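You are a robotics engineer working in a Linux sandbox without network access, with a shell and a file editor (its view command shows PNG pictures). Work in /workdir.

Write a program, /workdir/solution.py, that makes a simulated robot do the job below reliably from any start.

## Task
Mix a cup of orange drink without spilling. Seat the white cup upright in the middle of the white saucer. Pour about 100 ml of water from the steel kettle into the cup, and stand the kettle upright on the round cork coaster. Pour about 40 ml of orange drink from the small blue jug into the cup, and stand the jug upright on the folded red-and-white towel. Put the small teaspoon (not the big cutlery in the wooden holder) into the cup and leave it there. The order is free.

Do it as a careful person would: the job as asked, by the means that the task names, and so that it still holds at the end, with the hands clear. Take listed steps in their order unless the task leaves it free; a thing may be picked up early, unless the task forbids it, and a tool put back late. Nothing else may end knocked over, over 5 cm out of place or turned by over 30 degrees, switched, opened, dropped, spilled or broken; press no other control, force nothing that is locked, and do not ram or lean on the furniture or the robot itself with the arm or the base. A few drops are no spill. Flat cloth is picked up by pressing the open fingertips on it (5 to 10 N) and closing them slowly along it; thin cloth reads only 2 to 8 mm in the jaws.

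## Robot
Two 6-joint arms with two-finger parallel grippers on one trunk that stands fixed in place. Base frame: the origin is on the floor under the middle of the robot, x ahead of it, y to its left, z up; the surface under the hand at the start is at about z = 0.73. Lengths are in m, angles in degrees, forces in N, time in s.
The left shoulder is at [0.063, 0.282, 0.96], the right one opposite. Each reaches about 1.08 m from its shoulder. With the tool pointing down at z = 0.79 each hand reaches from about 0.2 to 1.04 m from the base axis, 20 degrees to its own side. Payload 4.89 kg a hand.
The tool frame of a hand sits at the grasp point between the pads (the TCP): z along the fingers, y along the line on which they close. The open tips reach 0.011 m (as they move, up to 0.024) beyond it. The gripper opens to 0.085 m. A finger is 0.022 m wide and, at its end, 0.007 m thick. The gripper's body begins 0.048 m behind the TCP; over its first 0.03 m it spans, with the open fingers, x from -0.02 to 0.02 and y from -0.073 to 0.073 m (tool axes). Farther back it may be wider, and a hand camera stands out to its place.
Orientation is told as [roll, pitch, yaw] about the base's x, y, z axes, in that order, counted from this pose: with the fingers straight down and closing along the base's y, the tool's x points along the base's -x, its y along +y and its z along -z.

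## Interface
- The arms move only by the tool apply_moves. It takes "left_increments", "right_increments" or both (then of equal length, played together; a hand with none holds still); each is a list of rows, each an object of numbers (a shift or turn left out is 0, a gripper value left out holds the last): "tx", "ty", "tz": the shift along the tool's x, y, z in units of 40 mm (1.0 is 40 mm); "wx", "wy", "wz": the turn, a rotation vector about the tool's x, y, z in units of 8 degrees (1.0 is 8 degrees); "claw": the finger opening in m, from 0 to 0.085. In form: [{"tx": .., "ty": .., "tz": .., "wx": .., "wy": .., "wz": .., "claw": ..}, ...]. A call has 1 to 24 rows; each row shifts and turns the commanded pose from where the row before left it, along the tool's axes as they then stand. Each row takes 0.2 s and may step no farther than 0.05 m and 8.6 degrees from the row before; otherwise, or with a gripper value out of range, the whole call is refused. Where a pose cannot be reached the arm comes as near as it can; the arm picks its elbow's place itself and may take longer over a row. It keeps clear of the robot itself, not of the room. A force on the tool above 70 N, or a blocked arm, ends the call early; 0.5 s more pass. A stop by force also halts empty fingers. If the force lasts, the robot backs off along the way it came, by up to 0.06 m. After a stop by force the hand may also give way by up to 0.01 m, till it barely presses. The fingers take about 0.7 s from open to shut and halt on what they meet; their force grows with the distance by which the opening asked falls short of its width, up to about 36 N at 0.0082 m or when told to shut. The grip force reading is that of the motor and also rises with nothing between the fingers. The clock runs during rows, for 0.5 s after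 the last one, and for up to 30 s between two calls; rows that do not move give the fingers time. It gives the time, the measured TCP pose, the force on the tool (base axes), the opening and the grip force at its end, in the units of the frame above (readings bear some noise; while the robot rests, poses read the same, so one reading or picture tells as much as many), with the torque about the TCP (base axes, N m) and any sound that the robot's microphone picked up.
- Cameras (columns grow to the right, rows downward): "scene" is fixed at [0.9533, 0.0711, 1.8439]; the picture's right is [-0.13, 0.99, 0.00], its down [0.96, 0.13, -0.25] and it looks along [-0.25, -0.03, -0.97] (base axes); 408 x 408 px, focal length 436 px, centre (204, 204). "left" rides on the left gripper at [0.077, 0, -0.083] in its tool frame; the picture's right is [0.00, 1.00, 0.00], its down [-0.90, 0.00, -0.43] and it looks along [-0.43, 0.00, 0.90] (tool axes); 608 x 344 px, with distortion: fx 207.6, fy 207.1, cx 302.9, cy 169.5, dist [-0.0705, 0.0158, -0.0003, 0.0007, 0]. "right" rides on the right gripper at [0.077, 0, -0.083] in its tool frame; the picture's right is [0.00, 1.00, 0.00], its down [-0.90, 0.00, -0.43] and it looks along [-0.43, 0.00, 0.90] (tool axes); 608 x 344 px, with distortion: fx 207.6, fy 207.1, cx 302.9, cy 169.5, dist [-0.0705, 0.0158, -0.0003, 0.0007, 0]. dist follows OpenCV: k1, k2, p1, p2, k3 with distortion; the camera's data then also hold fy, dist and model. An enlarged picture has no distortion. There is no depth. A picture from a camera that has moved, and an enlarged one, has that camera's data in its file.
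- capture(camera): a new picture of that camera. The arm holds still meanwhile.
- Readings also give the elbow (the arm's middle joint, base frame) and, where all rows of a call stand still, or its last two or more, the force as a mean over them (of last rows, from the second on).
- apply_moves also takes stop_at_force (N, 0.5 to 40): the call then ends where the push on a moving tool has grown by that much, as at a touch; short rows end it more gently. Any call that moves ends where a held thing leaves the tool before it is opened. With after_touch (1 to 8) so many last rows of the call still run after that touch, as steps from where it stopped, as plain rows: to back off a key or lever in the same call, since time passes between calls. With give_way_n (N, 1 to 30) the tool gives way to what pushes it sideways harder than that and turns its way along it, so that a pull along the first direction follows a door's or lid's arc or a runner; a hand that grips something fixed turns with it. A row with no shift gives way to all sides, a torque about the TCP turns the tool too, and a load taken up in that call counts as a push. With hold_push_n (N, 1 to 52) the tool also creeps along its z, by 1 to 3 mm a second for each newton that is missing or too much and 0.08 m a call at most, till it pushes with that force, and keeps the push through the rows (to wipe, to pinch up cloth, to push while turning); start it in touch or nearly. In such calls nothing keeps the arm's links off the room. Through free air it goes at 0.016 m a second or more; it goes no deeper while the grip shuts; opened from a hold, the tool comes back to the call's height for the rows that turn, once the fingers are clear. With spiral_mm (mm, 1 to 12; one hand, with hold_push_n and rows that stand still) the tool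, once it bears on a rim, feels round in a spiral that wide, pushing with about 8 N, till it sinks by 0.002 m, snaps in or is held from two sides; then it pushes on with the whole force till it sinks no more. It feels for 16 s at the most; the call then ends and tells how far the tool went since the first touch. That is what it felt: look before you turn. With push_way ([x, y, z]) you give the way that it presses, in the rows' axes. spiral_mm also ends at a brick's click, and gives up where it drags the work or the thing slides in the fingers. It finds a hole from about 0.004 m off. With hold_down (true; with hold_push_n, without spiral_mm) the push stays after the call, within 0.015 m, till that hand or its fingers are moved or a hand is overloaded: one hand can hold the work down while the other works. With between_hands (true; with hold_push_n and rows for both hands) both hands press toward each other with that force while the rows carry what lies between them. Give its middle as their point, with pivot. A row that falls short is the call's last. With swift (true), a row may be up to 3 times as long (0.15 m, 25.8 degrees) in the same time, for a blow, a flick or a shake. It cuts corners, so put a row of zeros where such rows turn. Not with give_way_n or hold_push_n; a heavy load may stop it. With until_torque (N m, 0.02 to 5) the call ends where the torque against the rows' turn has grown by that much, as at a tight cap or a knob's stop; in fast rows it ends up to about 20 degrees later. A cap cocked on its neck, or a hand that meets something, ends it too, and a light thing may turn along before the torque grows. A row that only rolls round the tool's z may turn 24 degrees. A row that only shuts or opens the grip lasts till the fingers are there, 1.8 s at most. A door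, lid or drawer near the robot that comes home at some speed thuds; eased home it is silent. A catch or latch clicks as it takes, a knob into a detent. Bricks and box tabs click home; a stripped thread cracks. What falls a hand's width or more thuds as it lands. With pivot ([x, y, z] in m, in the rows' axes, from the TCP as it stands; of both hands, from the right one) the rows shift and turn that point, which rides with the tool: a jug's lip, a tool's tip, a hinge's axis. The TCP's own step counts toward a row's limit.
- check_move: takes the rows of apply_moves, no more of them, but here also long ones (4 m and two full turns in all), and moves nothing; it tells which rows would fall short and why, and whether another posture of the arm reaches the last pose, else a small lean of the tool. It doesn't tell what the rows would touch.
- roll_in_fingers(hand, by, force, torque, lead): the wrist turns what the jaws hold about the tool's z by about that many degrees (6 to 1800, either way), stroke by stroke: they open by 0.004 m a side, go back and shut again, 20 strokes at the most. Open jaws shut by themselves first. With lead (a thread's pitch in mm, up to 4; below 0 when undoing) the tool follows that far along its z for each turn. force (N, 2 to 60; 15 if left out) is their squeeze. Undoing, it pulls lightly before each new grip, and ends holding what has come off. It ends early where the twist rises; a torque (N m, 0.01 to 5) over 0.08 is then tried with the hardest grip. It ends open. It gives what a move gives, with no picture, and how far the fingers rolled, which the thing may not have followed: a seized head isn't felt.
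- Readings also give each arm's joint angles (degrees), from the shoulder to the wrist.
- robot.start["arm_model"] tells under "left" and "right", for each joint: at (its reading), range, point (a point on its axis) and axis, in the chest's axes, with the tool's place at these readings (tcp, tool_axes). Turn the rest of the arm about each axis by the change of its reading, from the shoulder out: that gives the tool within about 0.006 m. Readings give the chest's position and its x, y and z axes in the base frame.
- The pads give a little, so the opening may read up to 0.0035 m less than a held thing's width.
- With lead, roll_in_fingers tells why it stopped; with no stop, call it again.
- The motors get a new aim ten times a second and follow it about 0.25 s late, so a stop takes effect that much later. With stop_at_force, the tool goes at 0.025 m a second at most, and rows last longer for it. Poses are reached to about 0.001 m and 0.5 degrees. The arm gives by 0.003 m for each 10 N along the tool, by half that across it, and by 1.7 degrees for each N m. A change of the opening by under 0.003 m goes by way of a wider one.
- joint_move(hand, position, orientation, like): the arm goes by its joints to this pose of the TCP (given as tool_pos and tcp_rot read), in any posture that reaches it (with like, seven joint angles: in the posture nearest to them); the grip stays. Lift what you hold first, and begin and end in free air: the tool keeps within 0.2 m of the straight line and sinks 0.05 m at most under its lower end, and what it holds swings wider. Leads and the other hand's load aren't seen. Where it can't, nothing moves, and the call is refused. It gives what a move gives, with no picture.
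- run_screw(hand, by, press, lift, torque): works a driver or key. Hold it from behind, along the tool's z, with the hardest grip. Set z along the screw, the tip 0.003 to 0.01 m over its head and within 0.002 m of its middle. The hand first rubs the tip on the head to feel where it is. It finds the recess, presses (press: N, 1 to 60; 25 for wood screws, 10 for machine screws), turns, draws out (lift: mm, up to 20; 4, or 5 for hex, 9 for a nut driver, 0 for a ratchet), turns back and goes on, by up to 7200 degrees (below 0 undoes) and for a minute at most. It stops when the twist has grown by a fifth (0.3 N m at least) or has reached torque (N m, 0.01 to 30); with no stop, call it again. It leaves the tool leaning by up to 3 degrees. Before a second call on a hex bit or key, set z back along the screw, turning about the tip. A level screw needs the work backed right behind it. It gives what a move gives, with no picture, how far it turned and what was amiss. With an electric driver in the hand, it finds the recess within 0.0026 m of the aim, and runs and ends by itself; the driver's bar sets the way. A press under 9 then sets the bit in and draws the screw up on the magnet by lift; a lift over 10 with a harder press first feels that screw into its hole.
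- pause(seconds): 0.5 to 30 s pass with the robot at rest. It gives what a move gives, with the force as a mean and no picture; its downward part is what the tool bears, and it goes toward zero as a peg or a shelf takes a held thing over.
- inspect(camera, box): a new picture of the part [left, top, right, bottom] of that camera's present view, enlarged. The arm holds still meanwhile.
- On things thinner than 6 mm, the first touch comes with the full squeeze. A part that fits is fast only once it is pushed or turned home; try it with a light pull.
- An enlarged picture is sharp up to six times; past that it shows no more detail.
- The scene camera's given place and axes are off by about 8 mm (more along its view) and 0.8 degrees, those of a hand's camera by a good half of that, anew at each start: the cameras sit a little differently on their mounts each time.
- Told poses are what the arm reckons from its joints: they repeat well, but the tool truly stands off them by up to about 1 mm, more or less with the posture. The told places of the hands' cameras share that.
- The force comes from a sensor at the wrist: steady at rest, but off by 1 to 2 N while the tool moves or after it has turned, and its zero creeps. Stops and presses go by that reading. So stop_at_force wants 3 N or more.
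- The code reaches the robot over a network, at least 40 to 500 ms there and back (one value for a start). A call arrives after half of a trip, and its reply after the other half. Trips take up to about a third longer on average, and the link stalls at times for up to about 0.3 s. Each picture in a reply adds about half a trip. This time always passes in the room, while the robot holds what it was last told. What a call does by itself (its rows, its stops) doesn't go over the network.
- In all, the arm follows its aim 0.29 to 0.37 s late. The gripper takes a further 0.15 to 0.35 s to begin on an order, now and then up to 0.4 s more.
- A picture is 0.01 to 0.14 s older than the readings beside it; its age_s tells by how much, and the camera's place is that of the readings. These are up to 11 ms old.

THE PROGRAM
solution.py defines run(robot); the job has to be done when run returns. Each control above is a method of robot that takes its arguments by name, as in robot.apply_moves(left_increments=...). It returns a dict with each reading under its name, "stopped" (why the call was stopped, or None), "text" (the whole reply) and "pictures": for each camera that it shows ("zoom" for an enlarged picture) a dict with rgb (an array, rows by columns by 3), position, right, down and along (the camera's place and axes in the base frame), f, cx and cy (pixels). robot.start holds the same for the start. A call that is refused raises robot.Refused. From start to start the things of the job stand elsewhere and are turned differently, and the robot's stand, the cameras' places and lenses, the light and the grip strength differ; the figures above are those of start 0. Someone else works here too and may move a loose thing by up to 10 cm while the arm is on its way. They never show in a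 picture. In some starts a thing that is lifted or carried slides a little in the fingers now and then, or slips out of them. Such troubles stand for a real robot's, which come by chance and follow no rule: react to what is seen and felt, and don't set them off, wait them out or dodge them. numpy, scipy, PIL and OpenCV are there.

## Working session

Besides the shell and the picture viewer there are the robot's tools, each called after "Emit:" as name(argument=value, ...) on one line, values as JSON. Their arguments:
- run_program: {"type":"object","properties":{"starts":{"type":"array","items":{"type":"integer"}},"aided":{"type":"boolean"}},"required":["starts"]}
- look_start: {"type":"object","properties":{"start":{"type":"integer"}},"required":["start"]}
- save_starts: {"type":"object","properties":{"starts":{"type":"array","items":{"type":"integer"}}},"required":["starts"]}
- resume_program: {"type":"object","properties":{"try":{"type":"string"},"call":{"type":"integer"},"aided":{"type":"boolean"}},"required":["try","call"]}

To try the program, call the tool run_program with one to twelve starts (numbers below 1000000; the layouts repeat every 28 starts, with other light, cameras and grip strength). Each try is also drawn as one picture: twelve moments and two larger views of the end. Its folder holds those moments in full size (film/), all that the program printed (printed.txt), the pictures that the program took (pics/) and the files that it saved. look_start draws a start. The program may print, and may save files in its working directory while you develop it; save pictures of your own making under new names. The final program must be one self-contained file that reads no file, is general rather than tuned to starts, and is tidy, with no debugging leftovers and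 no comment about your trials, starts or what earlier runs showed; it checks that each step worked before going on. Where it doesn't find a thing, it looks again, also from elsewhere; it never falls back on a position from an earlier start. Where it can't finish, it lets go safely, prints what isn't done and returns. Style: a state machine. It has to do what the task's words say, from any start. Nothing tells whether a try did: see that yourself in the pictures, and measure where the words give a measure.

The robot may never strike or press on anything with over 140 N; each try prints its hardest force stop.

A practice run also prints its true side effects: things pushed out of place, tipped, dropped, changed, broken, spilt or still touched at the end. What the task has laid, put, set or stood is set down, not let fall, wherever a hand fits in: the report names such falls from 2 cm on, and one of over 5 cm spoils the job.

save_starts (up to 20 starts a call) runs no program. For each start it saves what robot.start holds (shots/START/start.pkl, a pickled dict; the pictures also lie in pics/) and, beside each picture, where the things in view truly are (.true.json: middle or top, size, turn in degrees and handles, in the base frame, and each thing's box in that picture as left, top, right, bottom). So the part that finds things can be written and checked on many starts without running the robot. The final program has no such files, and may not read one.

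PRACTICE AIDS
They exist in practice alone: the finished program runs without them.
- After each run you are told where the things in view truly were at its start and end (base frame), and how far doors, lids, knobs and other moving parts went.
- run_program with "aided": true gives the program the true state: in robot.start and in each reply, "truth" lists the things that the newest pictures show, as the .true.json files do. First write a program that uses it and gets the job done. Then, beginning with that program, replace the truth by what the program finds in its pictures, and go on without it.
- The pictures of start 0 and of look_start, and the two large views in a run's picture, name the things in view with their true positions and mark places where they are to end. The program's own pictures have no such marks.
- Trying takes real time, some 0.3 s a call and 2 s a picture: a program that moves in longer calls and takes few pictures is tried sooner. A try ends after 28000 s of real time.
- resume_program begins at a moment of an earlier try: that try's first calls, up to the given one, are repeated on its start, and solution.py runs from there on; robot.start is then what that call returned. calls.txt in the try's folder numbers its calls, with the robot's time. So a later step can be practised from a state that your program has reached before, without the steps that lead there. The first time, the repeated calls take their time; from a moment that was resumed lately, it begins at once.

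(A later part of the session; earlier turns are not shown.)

```bash
cd /workdir && ls . src my runs && wc -l src/*.py && cat src/10_head.py src/20_things.py
```

```text
.:
my
pics
runs
shots
solution.py
src
start0

my:
e1.py
e10.py
e11.py
e12.py
e2.py
e3.py
e4.py
e5.py
e6.py
e7.py
e8.py
e9.py
m.png
mont.py
rect.py
shapefit.py
sheet.py
sheet0.png
sheet1.png
sheet2.png
show.py
show2.py
t.py
t_find.py
tab.py
tab2.py
v.py
x_base.py

runs:
003_start17
004_start24
005_start22
006_start22
007_start22
008_start22
009_start1
010_start1
011_start1
012_start1
013_start0
013_start10
014_start12
014_start20
014_start26
014_start3
014_start36
014_start5
015_start20

src:
10_head.py
20_things.py
30_sight.py
40_arm.py
50_room.py
60_eyes.py
  154 src/10_head.py
  147 src/20_things.py
  255 src/30_sight.py
  209 src/40_arm.py
   96 src/50_room.py
  145 src/60_eyes.py
 1006 total
"""Mix a cup of orange drink: cup on saucer, drink and water into it, teaspoon in.

The hand cameras find each thing by fitting its shape to the pictures. One hand pours while
the other watches the level in the cup. The job runs as a state machine (see Job, at the end).
Lengths are in metres, angles in degrees, volumes in millilitres; poses are 4 x 4 matrices.
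"""
import itertools
import math
import warnings
from collections import Counter
from typing import NamedTuple

import cv2
import numpy as np
from scipy.optimize import least_squares
from scipy.spatial.transform import Rotation

warnings.filterwarnings("ignore", message="Gimbal lock")

DRINK_ML = 40.0
WATER_ML = 100.0


class Trouble(Exception):
    """A step did not work out."""


class Slipped(Trouble):
    """What the hand carried has left it."""


# ---------------------------------------------------------------- geometry

X, Y, Z = np.eye(3)
TOOL_DOWN = np.diag([-1.0, 1.0, -1.0])


def heading(degrees):
    a = np.radians(degrees)
    return np.stack([np.cos(a), np.sin(a), np.zeros_like(a)], axis=-1)


def bearing(vector):
    return math.degrees(math.atan2(vector[1], vector[0]))


def wrap(degrees):
    return (degrees + 180.0) % 360.0 - 180.0


def unit(vector):
    return vector / np.linalg.norm(vector, axis=-1, keepdims=True)


def pose_of(place, axes=np.eye(3)):
    pose = np.eye(4)
    pose[:3, :3], pose[:3, 3] = axes, place
    return pose


def turn(axis, degrees):
    return pose_of((0, 0, 0), Rotation.from_rotvec(axis * degrees, degrees=True).as_matrix())


def turn_about(point, axis, degrees):
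    return pose_of(point) @ turn(axis, degrees) @ pose_of(-point)


def nudge(step):
    """The pose of a shift (first three numbers) and a rotation vector (last three)."""
    return pose_of(step[:3], Rotation.from_rotvec(step[3:], degrees=True).as_matrix())


def standing(place, yaw):
    return pose_of(place) @ turn(Z, yaw)


def pointing(place, z, x):
    """The pose at a place with its z along z and its x as near to x as may be."""
    z = unit(np.asarray(z, float))
    x = unit(x - z * (x @ z))
    return pose_of(place, np.column_stack([x, np.cross(z, x), z]))


def yaw_of(pose):
    return bearing(pose[:3, 1]) - 90.0


def tilt_of(pose):
    return math.degrees(math.acos(min(1.0, pose[2, 2])))


def carried(pose, points):
    return points @ pose[:3, :3].T + pose[:3, 3]


def apart(a, b):
    """The distance and the angle between two poses, or two stacks of them."""
    trace = np.einsum("...ij,...ij->...", a[..., :3, :3], b[..., :3, :3])
    angle = np.degrees(np.arccos(np.clip((trace - 1) / 2, -1, 1)))
    return np.linalg.norm(a[..., :3, 3] - b[..., :3, 3], axis=-1), angle


def flat_distance(a, b):
    return float(np.linalg.norm(a[:2, 3] - b[:2, 3]))


def between(a, b, shares):
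    shares = np.atleast_1d(shares)[:, None]
    spin = Rotation.from_matrix(b[:3, :3] @ a[:3, :3].T).as_rotvec()
    poses = np.tile(np.eye(4), (len(shares), 1, 1))
    poses[:, :3, :3] = Rotation.from_rotvec(shares * spin).as_matrix() @ a[:3, :3]
    poses[:, :3, 3] = a[:3, 3] + shares * (b[:3, 3] - a[:3, 3])
    return poses


def line(*poses):
    """A dense path of straight legs through these poses."""
    path = [poses[0][None]]
    for a, b in zip(poses, poses[1:]):
        distance, angle = apart(a, b)
        count = max(1, math.ceil(distance / 0.015), math.ceil(angle / 4))
        path.append(between(a, b, np.arange(1, count + 1) / count))
    return np.concatenate(path)


def raised(pose, height):
    return pose_of(Z * height) @ pose


def backed(pose, distance):
    return pose @ pose_of(-Z * distance)


def rings(profile, count):
    """Points round the z axis for each (radius, height) of a profile."""
    around = heading(np.arange(count) * 360.0 / count)
    return np.concatenate([around * radius + Z * height for radius, height in profile])


def balls(points, radius):
    points = np.asarray(points, float)
    return np.column_stack([points, np.full(len(points), radius)])



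def ball_gaps(a, b):
    """For each ball of a (in any array), the gap to the nearest of the list of balls b."""
    squares = (a[..., :3] ** 2).sum(-1)[..., None] + (b[:, :3] ** 2).sum(-1) - 2 * a[..., :3] @ b[:, :3].T
    return (np.sqrt(np.maximum(squares, 0)) - b[:, 3]).min(-1) - a[..., 3]


def carried_balls(pose, spheres):
    return np.column_stack([carried(pose, spheres[:, :3]), spheres[:, 3]])

# ---------------------------------------------------------------- the things

TABLE = 0.73
OPEN = 0.085


def tube(*sections):
    """Convex links of a handle in the xz plane, from (x, z, width, thickness) in millimetres."""
    sections = np.array(sections) / 1000
    centres = sections[:, [0]] * X + sections[:, [1]] * Z
    across = np.cross(unit(np.gradient(centres, axis=0)), Y)
    around = heading(np.arange(16) * 22.5)[:, :2].T[..., None]
    cos, sin = np.sign(around) * np.abs(around) ** 0.7
    cuts = [centre + cos * Y * width / 2 + sin * way * thickness / 2
            for centre, way, (width, thickness) in zip(centres, across, sections[:, 2:])]
    return [np.concatenate(pair) for pair in zip(cuts, cuts[1:])]


def lathe(*profile):
    """A round convex part, from (radius, height) in millimetres."""
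    return rings(np.array(profile) / 1000, 60)


def block(half, bottom, top):
    return np.array(list(itertools.product((-half, half), (-half, half), (bottom, top)))) / 1000


class Grasp(NamedTuple):
    """A tool pose in a thing's frame, and how the hand comes to it."""
    pose: np.ndarray
    opening: float
    standoff: float
    flipped: bool = False


class Thing:
    """A kind of thing, in a frame under its axis with x toward its handle, and where it is.

    parts: the convex parts that show its material, at about the height level;
    columns: upright cylinders (x, radius, top) that cover it where it stands;
    bulk: balls that cover it in a hand; widths: what the grip reads when it holds it;
    seat: the height at which it bears another thing; weight: in newtons.
    """

    yaws = range(0, 360, 6)

    def __init__(self):
        self.pose = None
        self.held = False


class Cup(Thing):
    name, material, level, weight, widths = "cup", "white", 0.062, 2.0, (0.0025, 0.014)
    parts = [lathe((46.4, 63), (45, 64))] + tube(
        (44, 54, 7.5, 7), (56, 58, 7.5, 7), (68, 53, 7.5, 7), (72, 44, 7.5, 7), (67, 30, 7.5, 7))
    columns = [(0, 0.047, 0.064), (0.06, 0.016, 0.062)]
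    bulk = np.concatenate([balls(rings([(0.028, 0.046), (0.016, 0.018)], 6), 0.02), [(0.06, 0, 0.042, 0.018)]])
    inside = np.array([(23, 5.5), (30.5, 11), (35.5, 20), (38.4, 30), (40, 40), (41.2, 50), (42.3, 63)]) / 1000

    def grasps(self):
        """Pinches of the wall, along its slope."""
        return [Grasp(pointing(0.043 * heading(azimuth) + 0.054 * Z, -Z - 0.12 * heading(azimuth),
                               heading(azimuth + side)), 0.035, 0.06)
                for azimuth in range(60, 301, 30) for side in (90, -90)]


class Saucer(Thing):
    name, material, level, yaws, seat = "saucer", "white", 0.019, (0,), 0.005
    parts = [lathe((35, 0), (73.3, 19), (72, 20.5))]
    columns = [(0, 0.074, 0.022)]


class Coaster(Thing):
    name, material, level, yaws, seat = "coaster", "cork", 0.006, (0,), 0.006
    parts = [lathe((50, 0), (50, 6))]
    columns = [(0, 0.05, 0.006)]


class Towel(Thing):
    name, material, level, yaws, seat = "towel", "cloth", 0.014, range(0, 90, 6), 0.016
    parts = [block(77, 10, 14)]
    columns = [(0, 0.105, 0.017)]


class Holder(Thing):
    name, material, level, yaws = "cutlery holder", "timber", 0.05, range(0, 90, 10)
    parts = [block(42, 0, 92)]
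    columns = [(0, 0.075, 0.16)]


class Jug(Thing):
    name, material, level, weight, widths = "jug", "blue", 0.08, 4.0, (0.055, 0.078)
    parts = [lathe((33, 18), (37, 35), (36, 55), (29.5, 80)),
             np.concatenate([lathe((29.5, 80), (31.7, 99)), [(-0.038, 0.003, 0.1), (-0.038, -0.003, 0.1)]])
             ] + tube((31, 83, 13, 7), (46, 89, 13, 7), (61, 86, 13, 7), (71, 75, 13, 7),
                      (72.5, 64, 13, 7), (67.5, 49, 13, 7), (55, 35, 13, 7), (39, 27, 13, 7))
    columns = [(0, 0.039, 0.1), (0.058, 0.018, 0.095)]
    bulk = np.concatenate([balls(rings([(0.019, 0.012), (0.02, 0.088)], 6), 0.013),
                           [(0, 0, 0.04, 0.038), (0.055, 0, 0.07, 0.022), (0.05, 0, 0.04, 0.016)]])
    lip = np.array([-0.039, 0, 0.1])
    dry_tilt, last_tilt, tilt_step, ml_a_degree, watch_angle = 34, 86, 3.0, 4.5, 90

    def grasps(self):
        """From above, across the belly, with the camera over the handle."""
        return [Grasp(pointing(0.065 * Z, -Z - lean * X, X), OPEN, 0.085) for lean in (0.32, 0)]


class Kettle(Thing):
    name, material, level, weight, widths = "kettle", "black", 0.19, 12.0, (0.018, 0.048)
    parts = [lathe((49.5, 195), (33, 199))] + tube(
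        (52, 188, 48, 31), (83, 188, 42, 32), (117, 182, 38, 26), (137, 170, 36, 24),
        (145, 152, 33, 25), (147, 114, 31, 26), (143, 79, 31, 27), (131, 52, 31, 28), (110, 35, 31, 30))
    columns = [(0, 0.088, 0.1), (-0.008, 0.074, 0.205), (0.095, 0.028, 0.205), (0.137, 0.025, 0.195)]
    bulk = np.concatenate([
        balls(rings([(0.074, 0.014)], 14), 0.015), balls(rings([(0.052, 0.05)], 8), 0.034),
        [(0, 0, 0.1, 0.078), (0, 0, 0.148, 0.062), (0.09, 0, 0.185, 0.026), (0.135, 0, 0.168, 0.022),
         (0.147, 0, 0.12, 0.02), (0.142, 0, 0.075, 0.02), (0.118, 0, 0.042, 0.022)]])
    lip = np.array([-0.079, 0, 0.187])
    dry_tilt, last_tilt, tilt_step, ml_a_degree, watch_angle = 42, 88, 1.5, 18.0, 50

    def grasps(self):
        """Level from the side, one finger through the handle: a pinch cannot hold it upright."""
        return [Grasp(pointing((0.147, 0.022, 0.145), Y, Z), 0.06, 0.09, flipped=True)]

    def pinches(self):
        """Across the top of the handle, behind the switch, the most upright first."""
        options = []
        for lean, roll, side in itertools.product((0, 20, -15, 40, -30, 60), (0, 12, -12, 24, -24, 36, -36), (1, -1)):
            axes = turn(Y, lean) @ turn(X, roll) @ pointing((0, 0, 0), -Z, side * X)
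            bar = pose_of((0.134, 0, 0.173) if lean >= 0 else (0.125, 0, 0.178))
            options.append((abs(roll) + abs(lean) / 3, Grasp(backed(bar @ axes, 0.004), 0.075, 0.07)))
        return [grasp for _, grasp in sorted(options, key=lambda option: option[0])]


class Spoon(Thing):
    """Its x runs toward the bowl."""
    name, material, level, weight, widths = "teaspoon", "steel", 0.008, 0.2, (0.002, 0.014)
    parts = [lathe((7, 2), (14.5, 11)) * [1.6, 1, 1] + X * 0.047] + tube(
        (-70, 2, 8.5, 2), (-45, 4, 8, 2), (15, 13, 4.5, 2), (25, 12, 5, 2))
    columns = [(0.047, 0.024, 0.014), (0.01, 0.014, 0.014), (-0.02, 0.014, 0.01), (-0.055, 0.016, 0.006)]
    bulk = balls([(0.055, 0, 0.008), (0.035, 0, 0.008), (0, 0, 0.01)], 0.014)
    tip = np.array([0.07, 0, 0.009])

    def grasps(self):
        """From above, near the end of the handle."""
        return [Grasp(pointing((-0.042, 0, 0.025), -Z, side * X), 0.028, 0.08) for side in (1, -1)]
```

```bash
cd /workdir && cat src/30_sight.py
```

```text
# ---------------------------------------------------------------- sight

CELL = 0.003
FIXED = (0, 0, 0, 0, 0, 0)                  # how far a fit may shift and turn a pose
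ON_TABLE = (0.02, 0.02, 0, 0, 0, 15)
IN_HAND = (0.003, 0.003, 0.003, 4, 4, 4)
ON_MOUNT = (0.003, 0.003, 0.007, 0.35, 0.35, 0.35)


def ramp(values, zero, one):
    return np.clip((values - zero) / (one - zero), 0, 1).astype(np.float32)


def closed(image, size):
    return cv2.morphologyEx(image, cv2.MORPH_CLOSE, np.ones((size, size)))


def wood_colour(picture):
    """The colour of the lit table, which fills most of the picture."""
    pixels = picture["rgb"].reshape(-1, 3) + 1.0
    tint = np.log(pixels[:, [0, 2]] / pixels[:, [1]])
    wood = tint[:, 0] - tint[:, 1] >= np.percentile(tint[:, 0] - tint[:, 1], 40)
    for _ in range(3):
        usual = np.median(tint[wood], axis=0)
        wood = np.abs(tint - usual).max(1) < 0.08
    return np.exp([usual[0], 0, usual[1]]) * np.percentile(pixels[wood, 1], 75)


class View:
    """A picture without distortion, its camera, and its colours as against the table's."""

    def __init__(self, picture, mount_error, wood):
        axes = np.column_stack([picture["right"], picture["down"], picture["along"]])
        self.told = pose_of(picture["position"], Rotation.from_matrix(axes).as_matrix())
        self.camera = self.told @ mount_error
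        self.focal, self.centre = picture["f"], np.array([picture["cx"], picture["cy"]]) - 0.5
        self.colour = cv2.GaussianBlur((picture["rgb"] / wood).astype(np.float32), (0, 0), 0.8)
        red, green, blue = np.log(cv2.GaussianBlur(self.colour, (0, 0), 0.8) + 0.01).transpose(2, 0, 1)
        self.redness, self.blueness, self.light = red - green, blue - green, (red + green + blue) / 3
        self.hidden = np.zeros(self.light.shape, np.uint8)

    def hide(self, spheres):
        """Leave out of account what these balls cover."""
        ahead = (spheres[:, :3] - self.camera[:3, 3]) @ self.camera[:3, 2] > spheres[:, 3] + 0.03
        for *centre, radius in spheres[ahead]:
            facing = pointing(centre, centre - self.camera[:3, 3], self.camera[:3, 0])
            self.hide_hull(carried(facing, rings([(radius, 0)], 12)))

    def hide_hull(self, points):
        pixels = np.clip(self.project(points), -5000, 5000).astype(np.int32)
        cv2.fillConvexPoly(self.hidden, cv2.convexHull(pixels), 1)

    def project(self, points, camera=None):
        camera = self.camera if camera is None else camera
        local = (points - camera[:3, 3]) @ camera[:3, :3]
        return self.centre + self.focal * local[..., :2] / np.maximum(local[..., 2:], 1e-3)

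    def scale(self, point):
        """Pixels to the metre at a point."""
        return self.focal / max(0.05, (point - self.camera[:3, 3]) @ self.camera[:3, 2])

    def sample(self, image, pixels):
        """An image's values at a grid of pixels; NaN where they are hidden or off the picture."""
        image = np.where(self.hidden, np.float32(np.nan), image)
        return cv2.remap(image, pixels.astype(np.float32), None, cv2.INTER_LINEAR, borderValue=np.nan)

    def likeness(self, material):
        """From 0 to 1 for each pixel: how much it looks like a material."""
        red, blue, light = self.redness, self.blueness, self.light
        if material == "white":
            return ramp(np.hypot(red + 0.125, blue - 0.355), 0.26, 0.14) * ramp(light, -2.0, -1.6)
        if material == "blue":
            glaze = ramp(blue - red, 0.55, 0.70) * ramp(light, -2.6, -2.2)
            return closed(np.maximum(glaze, ramp(blue, -0.25, -0.45)), 7)
        if material == "cork":
            red, blue = (cv2.GaussianBlur(tint, (0, 0), 1.5) for tint in (red, blue))
            return ramp(np.hypot(red - 0.18, blue + 0.06), 0.15, 0.08)
        if material == "cloth":
            stripes = cv2.dilate(ramp(red, 0.3, 0.6) * ramp(blue, 0.05, 0.15), np.ones((31, 31)))
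            return closed(stripes * ramp(blue, 0.08, 0.2), 5)
        if material == "timber":
            return closed(ramp(np.hypot(red - 0.125, blue + 0.3), 0.19, 0.12), 7)
        if material == "black":
            return ramp(light, -1.1, -1.7)
        return ramp(blue - red, 0.1, 0.3)

    def contrast(self, material):
        """An image that drops where the outline of a material is crossed outward."""
        if material in ("white", "blue"):
            return (self.colour[..., 2] - self.colour[..., 1]) * 4
        if material == "steel":
            return (self.blueness - self.redness) * 2
        if material == "black":
            return -np.log(self.colour.mean(2) + 0.1)
        return self.likeness(material)


def stencil(thing, yaw, eye):
    """Weights for a plan of likeness: the thing's shape as seen from an eye, less a band."""
    shapes = []
    for part in thing.parts:
        rays = carried(turn(Z, yaw), part) - eye
        shapes.append((eye + rays * (thing.level - eye[2]) / rays[:, 2:])[:, :2] / CELL)
    half = math.ceil(np.abs(np.concatenate(shapes)).max()) + 6
    inside = np.zeros((2 * half + 1,) * 2, np.uint8)
    for shape in shapes:
        cv2.fillConvexPoly(inside, cv2.convexHull(((shape + half) * 16).astype(np.int32)), 1, shift=4)
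    band = cv2.dilate(inside, cv2.getStructuringElement(cv2.MORPH_ELLIPSE, (11, 11)))
    band -= cv2.dilate(inside, np.ones((3, 3)))
    return (inside / inside.sum() - 1.3 * band / band.sum()).astype(np.float32)


def search(thing, view, low, high, floor=TABLE):
    """The upright pose between two corners where the thing matches best, and its score."""
    likeness = view.likeness(thing.material)
    eye = Z * (view.camera[2, 3] - floor)
    for _ in range(2):
        stencils = [stencil(thing, yaw, eye) for yaw in thing.yaws]
        margin = max(len(weights) for weights in stencils) // 2
        xs, ys = (a + CELL * np.arange(-margin, (b - a) / CELL + margin + 1) for a, b in zip(low, high))
        plane = np.stack([*np.meshgrid(xs, ys), np.full((len(ys), len(xs)), floor + thing.level)], axis=-1)
        plan = np.nan_to_num(view.sample(likeness, view.project(plane)), nan=0.3)
        score, pose = -np.inf, None
        for yaw, weights in zip(thing.yaws, stencils):
            cut = margin - len(weights) // 2
            scores = cv2.matchTemplate(plan[cut:len(ys) - cut, cut:len(xs) - cut], weights, cv2.TM_CCORR)
            _, top, _, (i, j) = cv2.minMaxLoc(scores)
            if top > score:
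                score, pose = top, standing((xs[i + margin], ys[j + margin], floor), yaw)
        eye = view.camera[:3, 3] - pose[:3, 3]
        low, high = pose[:2, 3] - 0.04, pose[:2, 3] + 0.04
    return score, pose


def outline(view, parts, pose):
    """Points of the parts (in their own frame) on their outline in a view, and its normals."""
    mask = np.zeros(view.light.shape, np.uint8)
    points, normals = [], []
    for part in parts:
        pixels = np.clip(view.project(carried(pose, part)), -5000, 5000).astype(np.float32)
        hull = cv2.convexHull(pixels, returnPoints=False)[:, 0]
        cv2.fillConvexPoly(mask, (pixels[hull] * 16).astype(np.int32), 1, shift=4)
        ahead = np.roll(hull, -1)
        sides = pixels[ahead] - pixels[hull]
        marks = np.concatenate([[0], np.cumsum(np.linalg.norm(sides, axis=1))])
        at = np.interp(np.arange(0, marks[-1], 0.003 * view.scale(pose[:3, 3])), marks, np.arange(len(marks)))
        side, share = at.astype(int), at[:, None] % 1
        points.append(part[hull[side]] * (1 - share) + part[ahead[side]] * share)
        normals.append(unit(sides[side])[:, ::-1] * [1, -1])
    points, normals = np.concatenate(points), np.concatenate(normals)
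    beyond = view.project(carried(pose, points)) + 2.5 * normals
    free = view.sample(mask.astype(np.float32), beyond[None])[0] < 0.5
    return points[free], normals[free]


def edges(view, image, pixels, normals, span):
    """Where the image drops most along each normal, within span pixels, and by how much."""
    steps = np.arange(-math.ceil(span) - 2, math.ceil(span) + 2.1, 0.5)
    profile = view.sample(image, pixels[:, None] + steps[:, None] * normals[:, None])
    drop = np.nan_to_num(profile[:, :-4] - profile[:, 4:])
    peak = 1 + (drop * (1 - 0.4 * np.abs(steps[2:-2]) / span))[:, 1:-1].argmax(1)
    before, top, after = (drop[np.arange(len(drop)), peak + k] for k in (-1, 0, 1))
    offset = steps[peak + 2] + np.clip(0.25 * (after - before) / np.maximum(2 * top - before - after, 1e-6), -0.5, 0.5)
    return pixels + offset[:, None] * normals, top


def fit(thing, views, pose, freedom=ON_TABLE, mount_freedom=FIXED, pivot=(0, 0, 0),
        spans=(0.010, 0.005, 0.003)):
    """Lay a thing's outline on the edges in the views.

    Gives its pose, the error of the camera's mount, and the share of the outline that fits.
    """
    sigmas = np.array([*freedom, *mount_freedom], float)
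    images = [view.contrast(thing.material) for view in views]

    def state(values):
        steps = np.zeros(12)
        steps[sigmas > 0] = values * sigmas[sigmas > 0]
        return pose @ pose_of(pivot) @ nudge(steps[:6]) @ pose_of(np.negative(pivot)), nudge(steps[6:])

    def misses(values):
        """Distances from the outline to the edges, in millimetres."""
        now, mount = state(values)
        return np.concatenate([
            ((view.project(carried(now, points), view.camera @ mount) - found) * normals).sum(1)
            * 1000 / view.scale(now[:3, 3]) for view, points, normals, found in matches])

    values = np.zeros((sigmas > 0).sum())
    for span in spans:
        now, mount = state(values)
        matches, count = [], 0
        for view, image in zip(views, images):
            shifted = view.camera @ np.linalg.inv(view.camera @ mount) @ now
            points, normals = outline(view, thing.parts, shifted)
            if len(points):
                pixels = view.project(carried(shifted, points))
                found, drop = edges(view, image, pixels, normals, max(2.0, span * view.scale(now[:3, 3])))
                clear = drop > 0.08
                matches.append((view, points[clear], normals[clear], found[clear]))
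                count += len(points)
        if sum(len(match[1]) for match in matches) < 12:
            return pose, np.eye(4), 0.0
        soft = span * 250
        values = least_squares(lambda v: np.concatenate([soft * np.arctan(misses(v) / soft), v]), values).x
    return (*state(values), float((np.abs(misses(values)) < 1.2).sum() / count))


def far_edge(view):
    """The x at which the table ends and the wall begins, or None."""
    xs, ys = np.arange(0.8, 1.5, CELL), np.arange(-0.3, 0.5, 0.01)
    plane = np.stack([*np.meshgrid(xs, ys), np.full((len(ys), len(xs)), TABLE)], axis=-1)
    wood = view.sample(ramp(view.blueness, 0.25, 0.15), view.project(plane))
    drop = np.nan_to_num(wood[:, :-6] - wood[:, 6:]).mean(0)
    return xs[drop.argmax() + 3] if drop.max() > 0.2 else None


def fit_rim(view, pose, span):
    """The upright cup pose, within span, whose rim lies on the edges; and how well it does."""
    around = heading(np.arange(0, 360, 5.0))
    bands = around * np.array([0.0415, 0.0431, 0.0455, 0.0471])[:, None, None] + 0.0633 * Z
    place = pose[:3, 3]
    for reach, step in ((span, 0.0012), (0.0012, 0.0003)):
        steps = np.arange(-reach, reach + step / 2, step)
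        places = place + np.array([(x, y, 0) for x in steps for y in steps])
        light = view.sample(view.light, view.project(places[:, None] + bands.reshape(-1, 3)))
        light = light.reshape(len(places), 2, 2, -1)
        scores = np.nan_to_num(np.minimum(np.abs(light[:, :, 0] - light[:, :, 1]) / 0.1, 1), nan=0.3).mean((1, 2))
        place = places[scores.argmax()]
    return pose_of(place, pose[:3, :3]), float(scores.max())


def in_plain_sight(eye, points):
    """For points inside the cup, and an eye, in its frame: whether the rim lets it see them."""
    crossing = points + (eye - points) * (0.064 - points[..., 2:]) / (eye[2] - points[..., 2:])
    return np.hypot(crossing[..., 0], crossing[..., 1]) < 0.040


def liquid_volume(view, pose):
    """Millilitres in the cup, from the height at which orange meets its white wall."""
    heights = np.arange(Cup.inside[0, 1], 0.06, 0.0002)
    radii = np.interp(heights, Cup.inside[:, 1], Cup.inside[:, 0])
    volumes = np.cumsum(np.pi * radii ** 2) * 0.0002 * 1e6
    around = heading(np.arange(0, 360, 3.0))
    shore = around * radii[:, None, None] + Z * heights[:, None, None]
    wet, dry = shore - 0.0012 * around, shore + 0.0012 * around
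    eye = carried(np.linalg.inv(pose), view.camera[:3, 3])
    tint = view.colour[..., 0] - view.colour[..., 2]
    wet_tint, dry_tint = (view.sample(tint, view.project(carried(pose, side))) for side in (wet, dry))
    seen = in_plain_sight(eye, wet) & (around @ unit(eye * [1, 1, 0]) < -0.3) & np.isfinite(wet_tint + dry_tint)
    drops = np.array([np.median(row[ok]) if ok.sum() >= 8 else 0.0 for row, ok in zip(wet_tint - dry_tint, seen)])
    if drops.max() < 0.05:
        return 0.0
    crest = np.maximum(drops - 0.7 * drops.max(), 0) * (np.abs(heights - heights[drops.argmax()]) < 0.002)
    return float(crest @ volumes / crest.sum())
```

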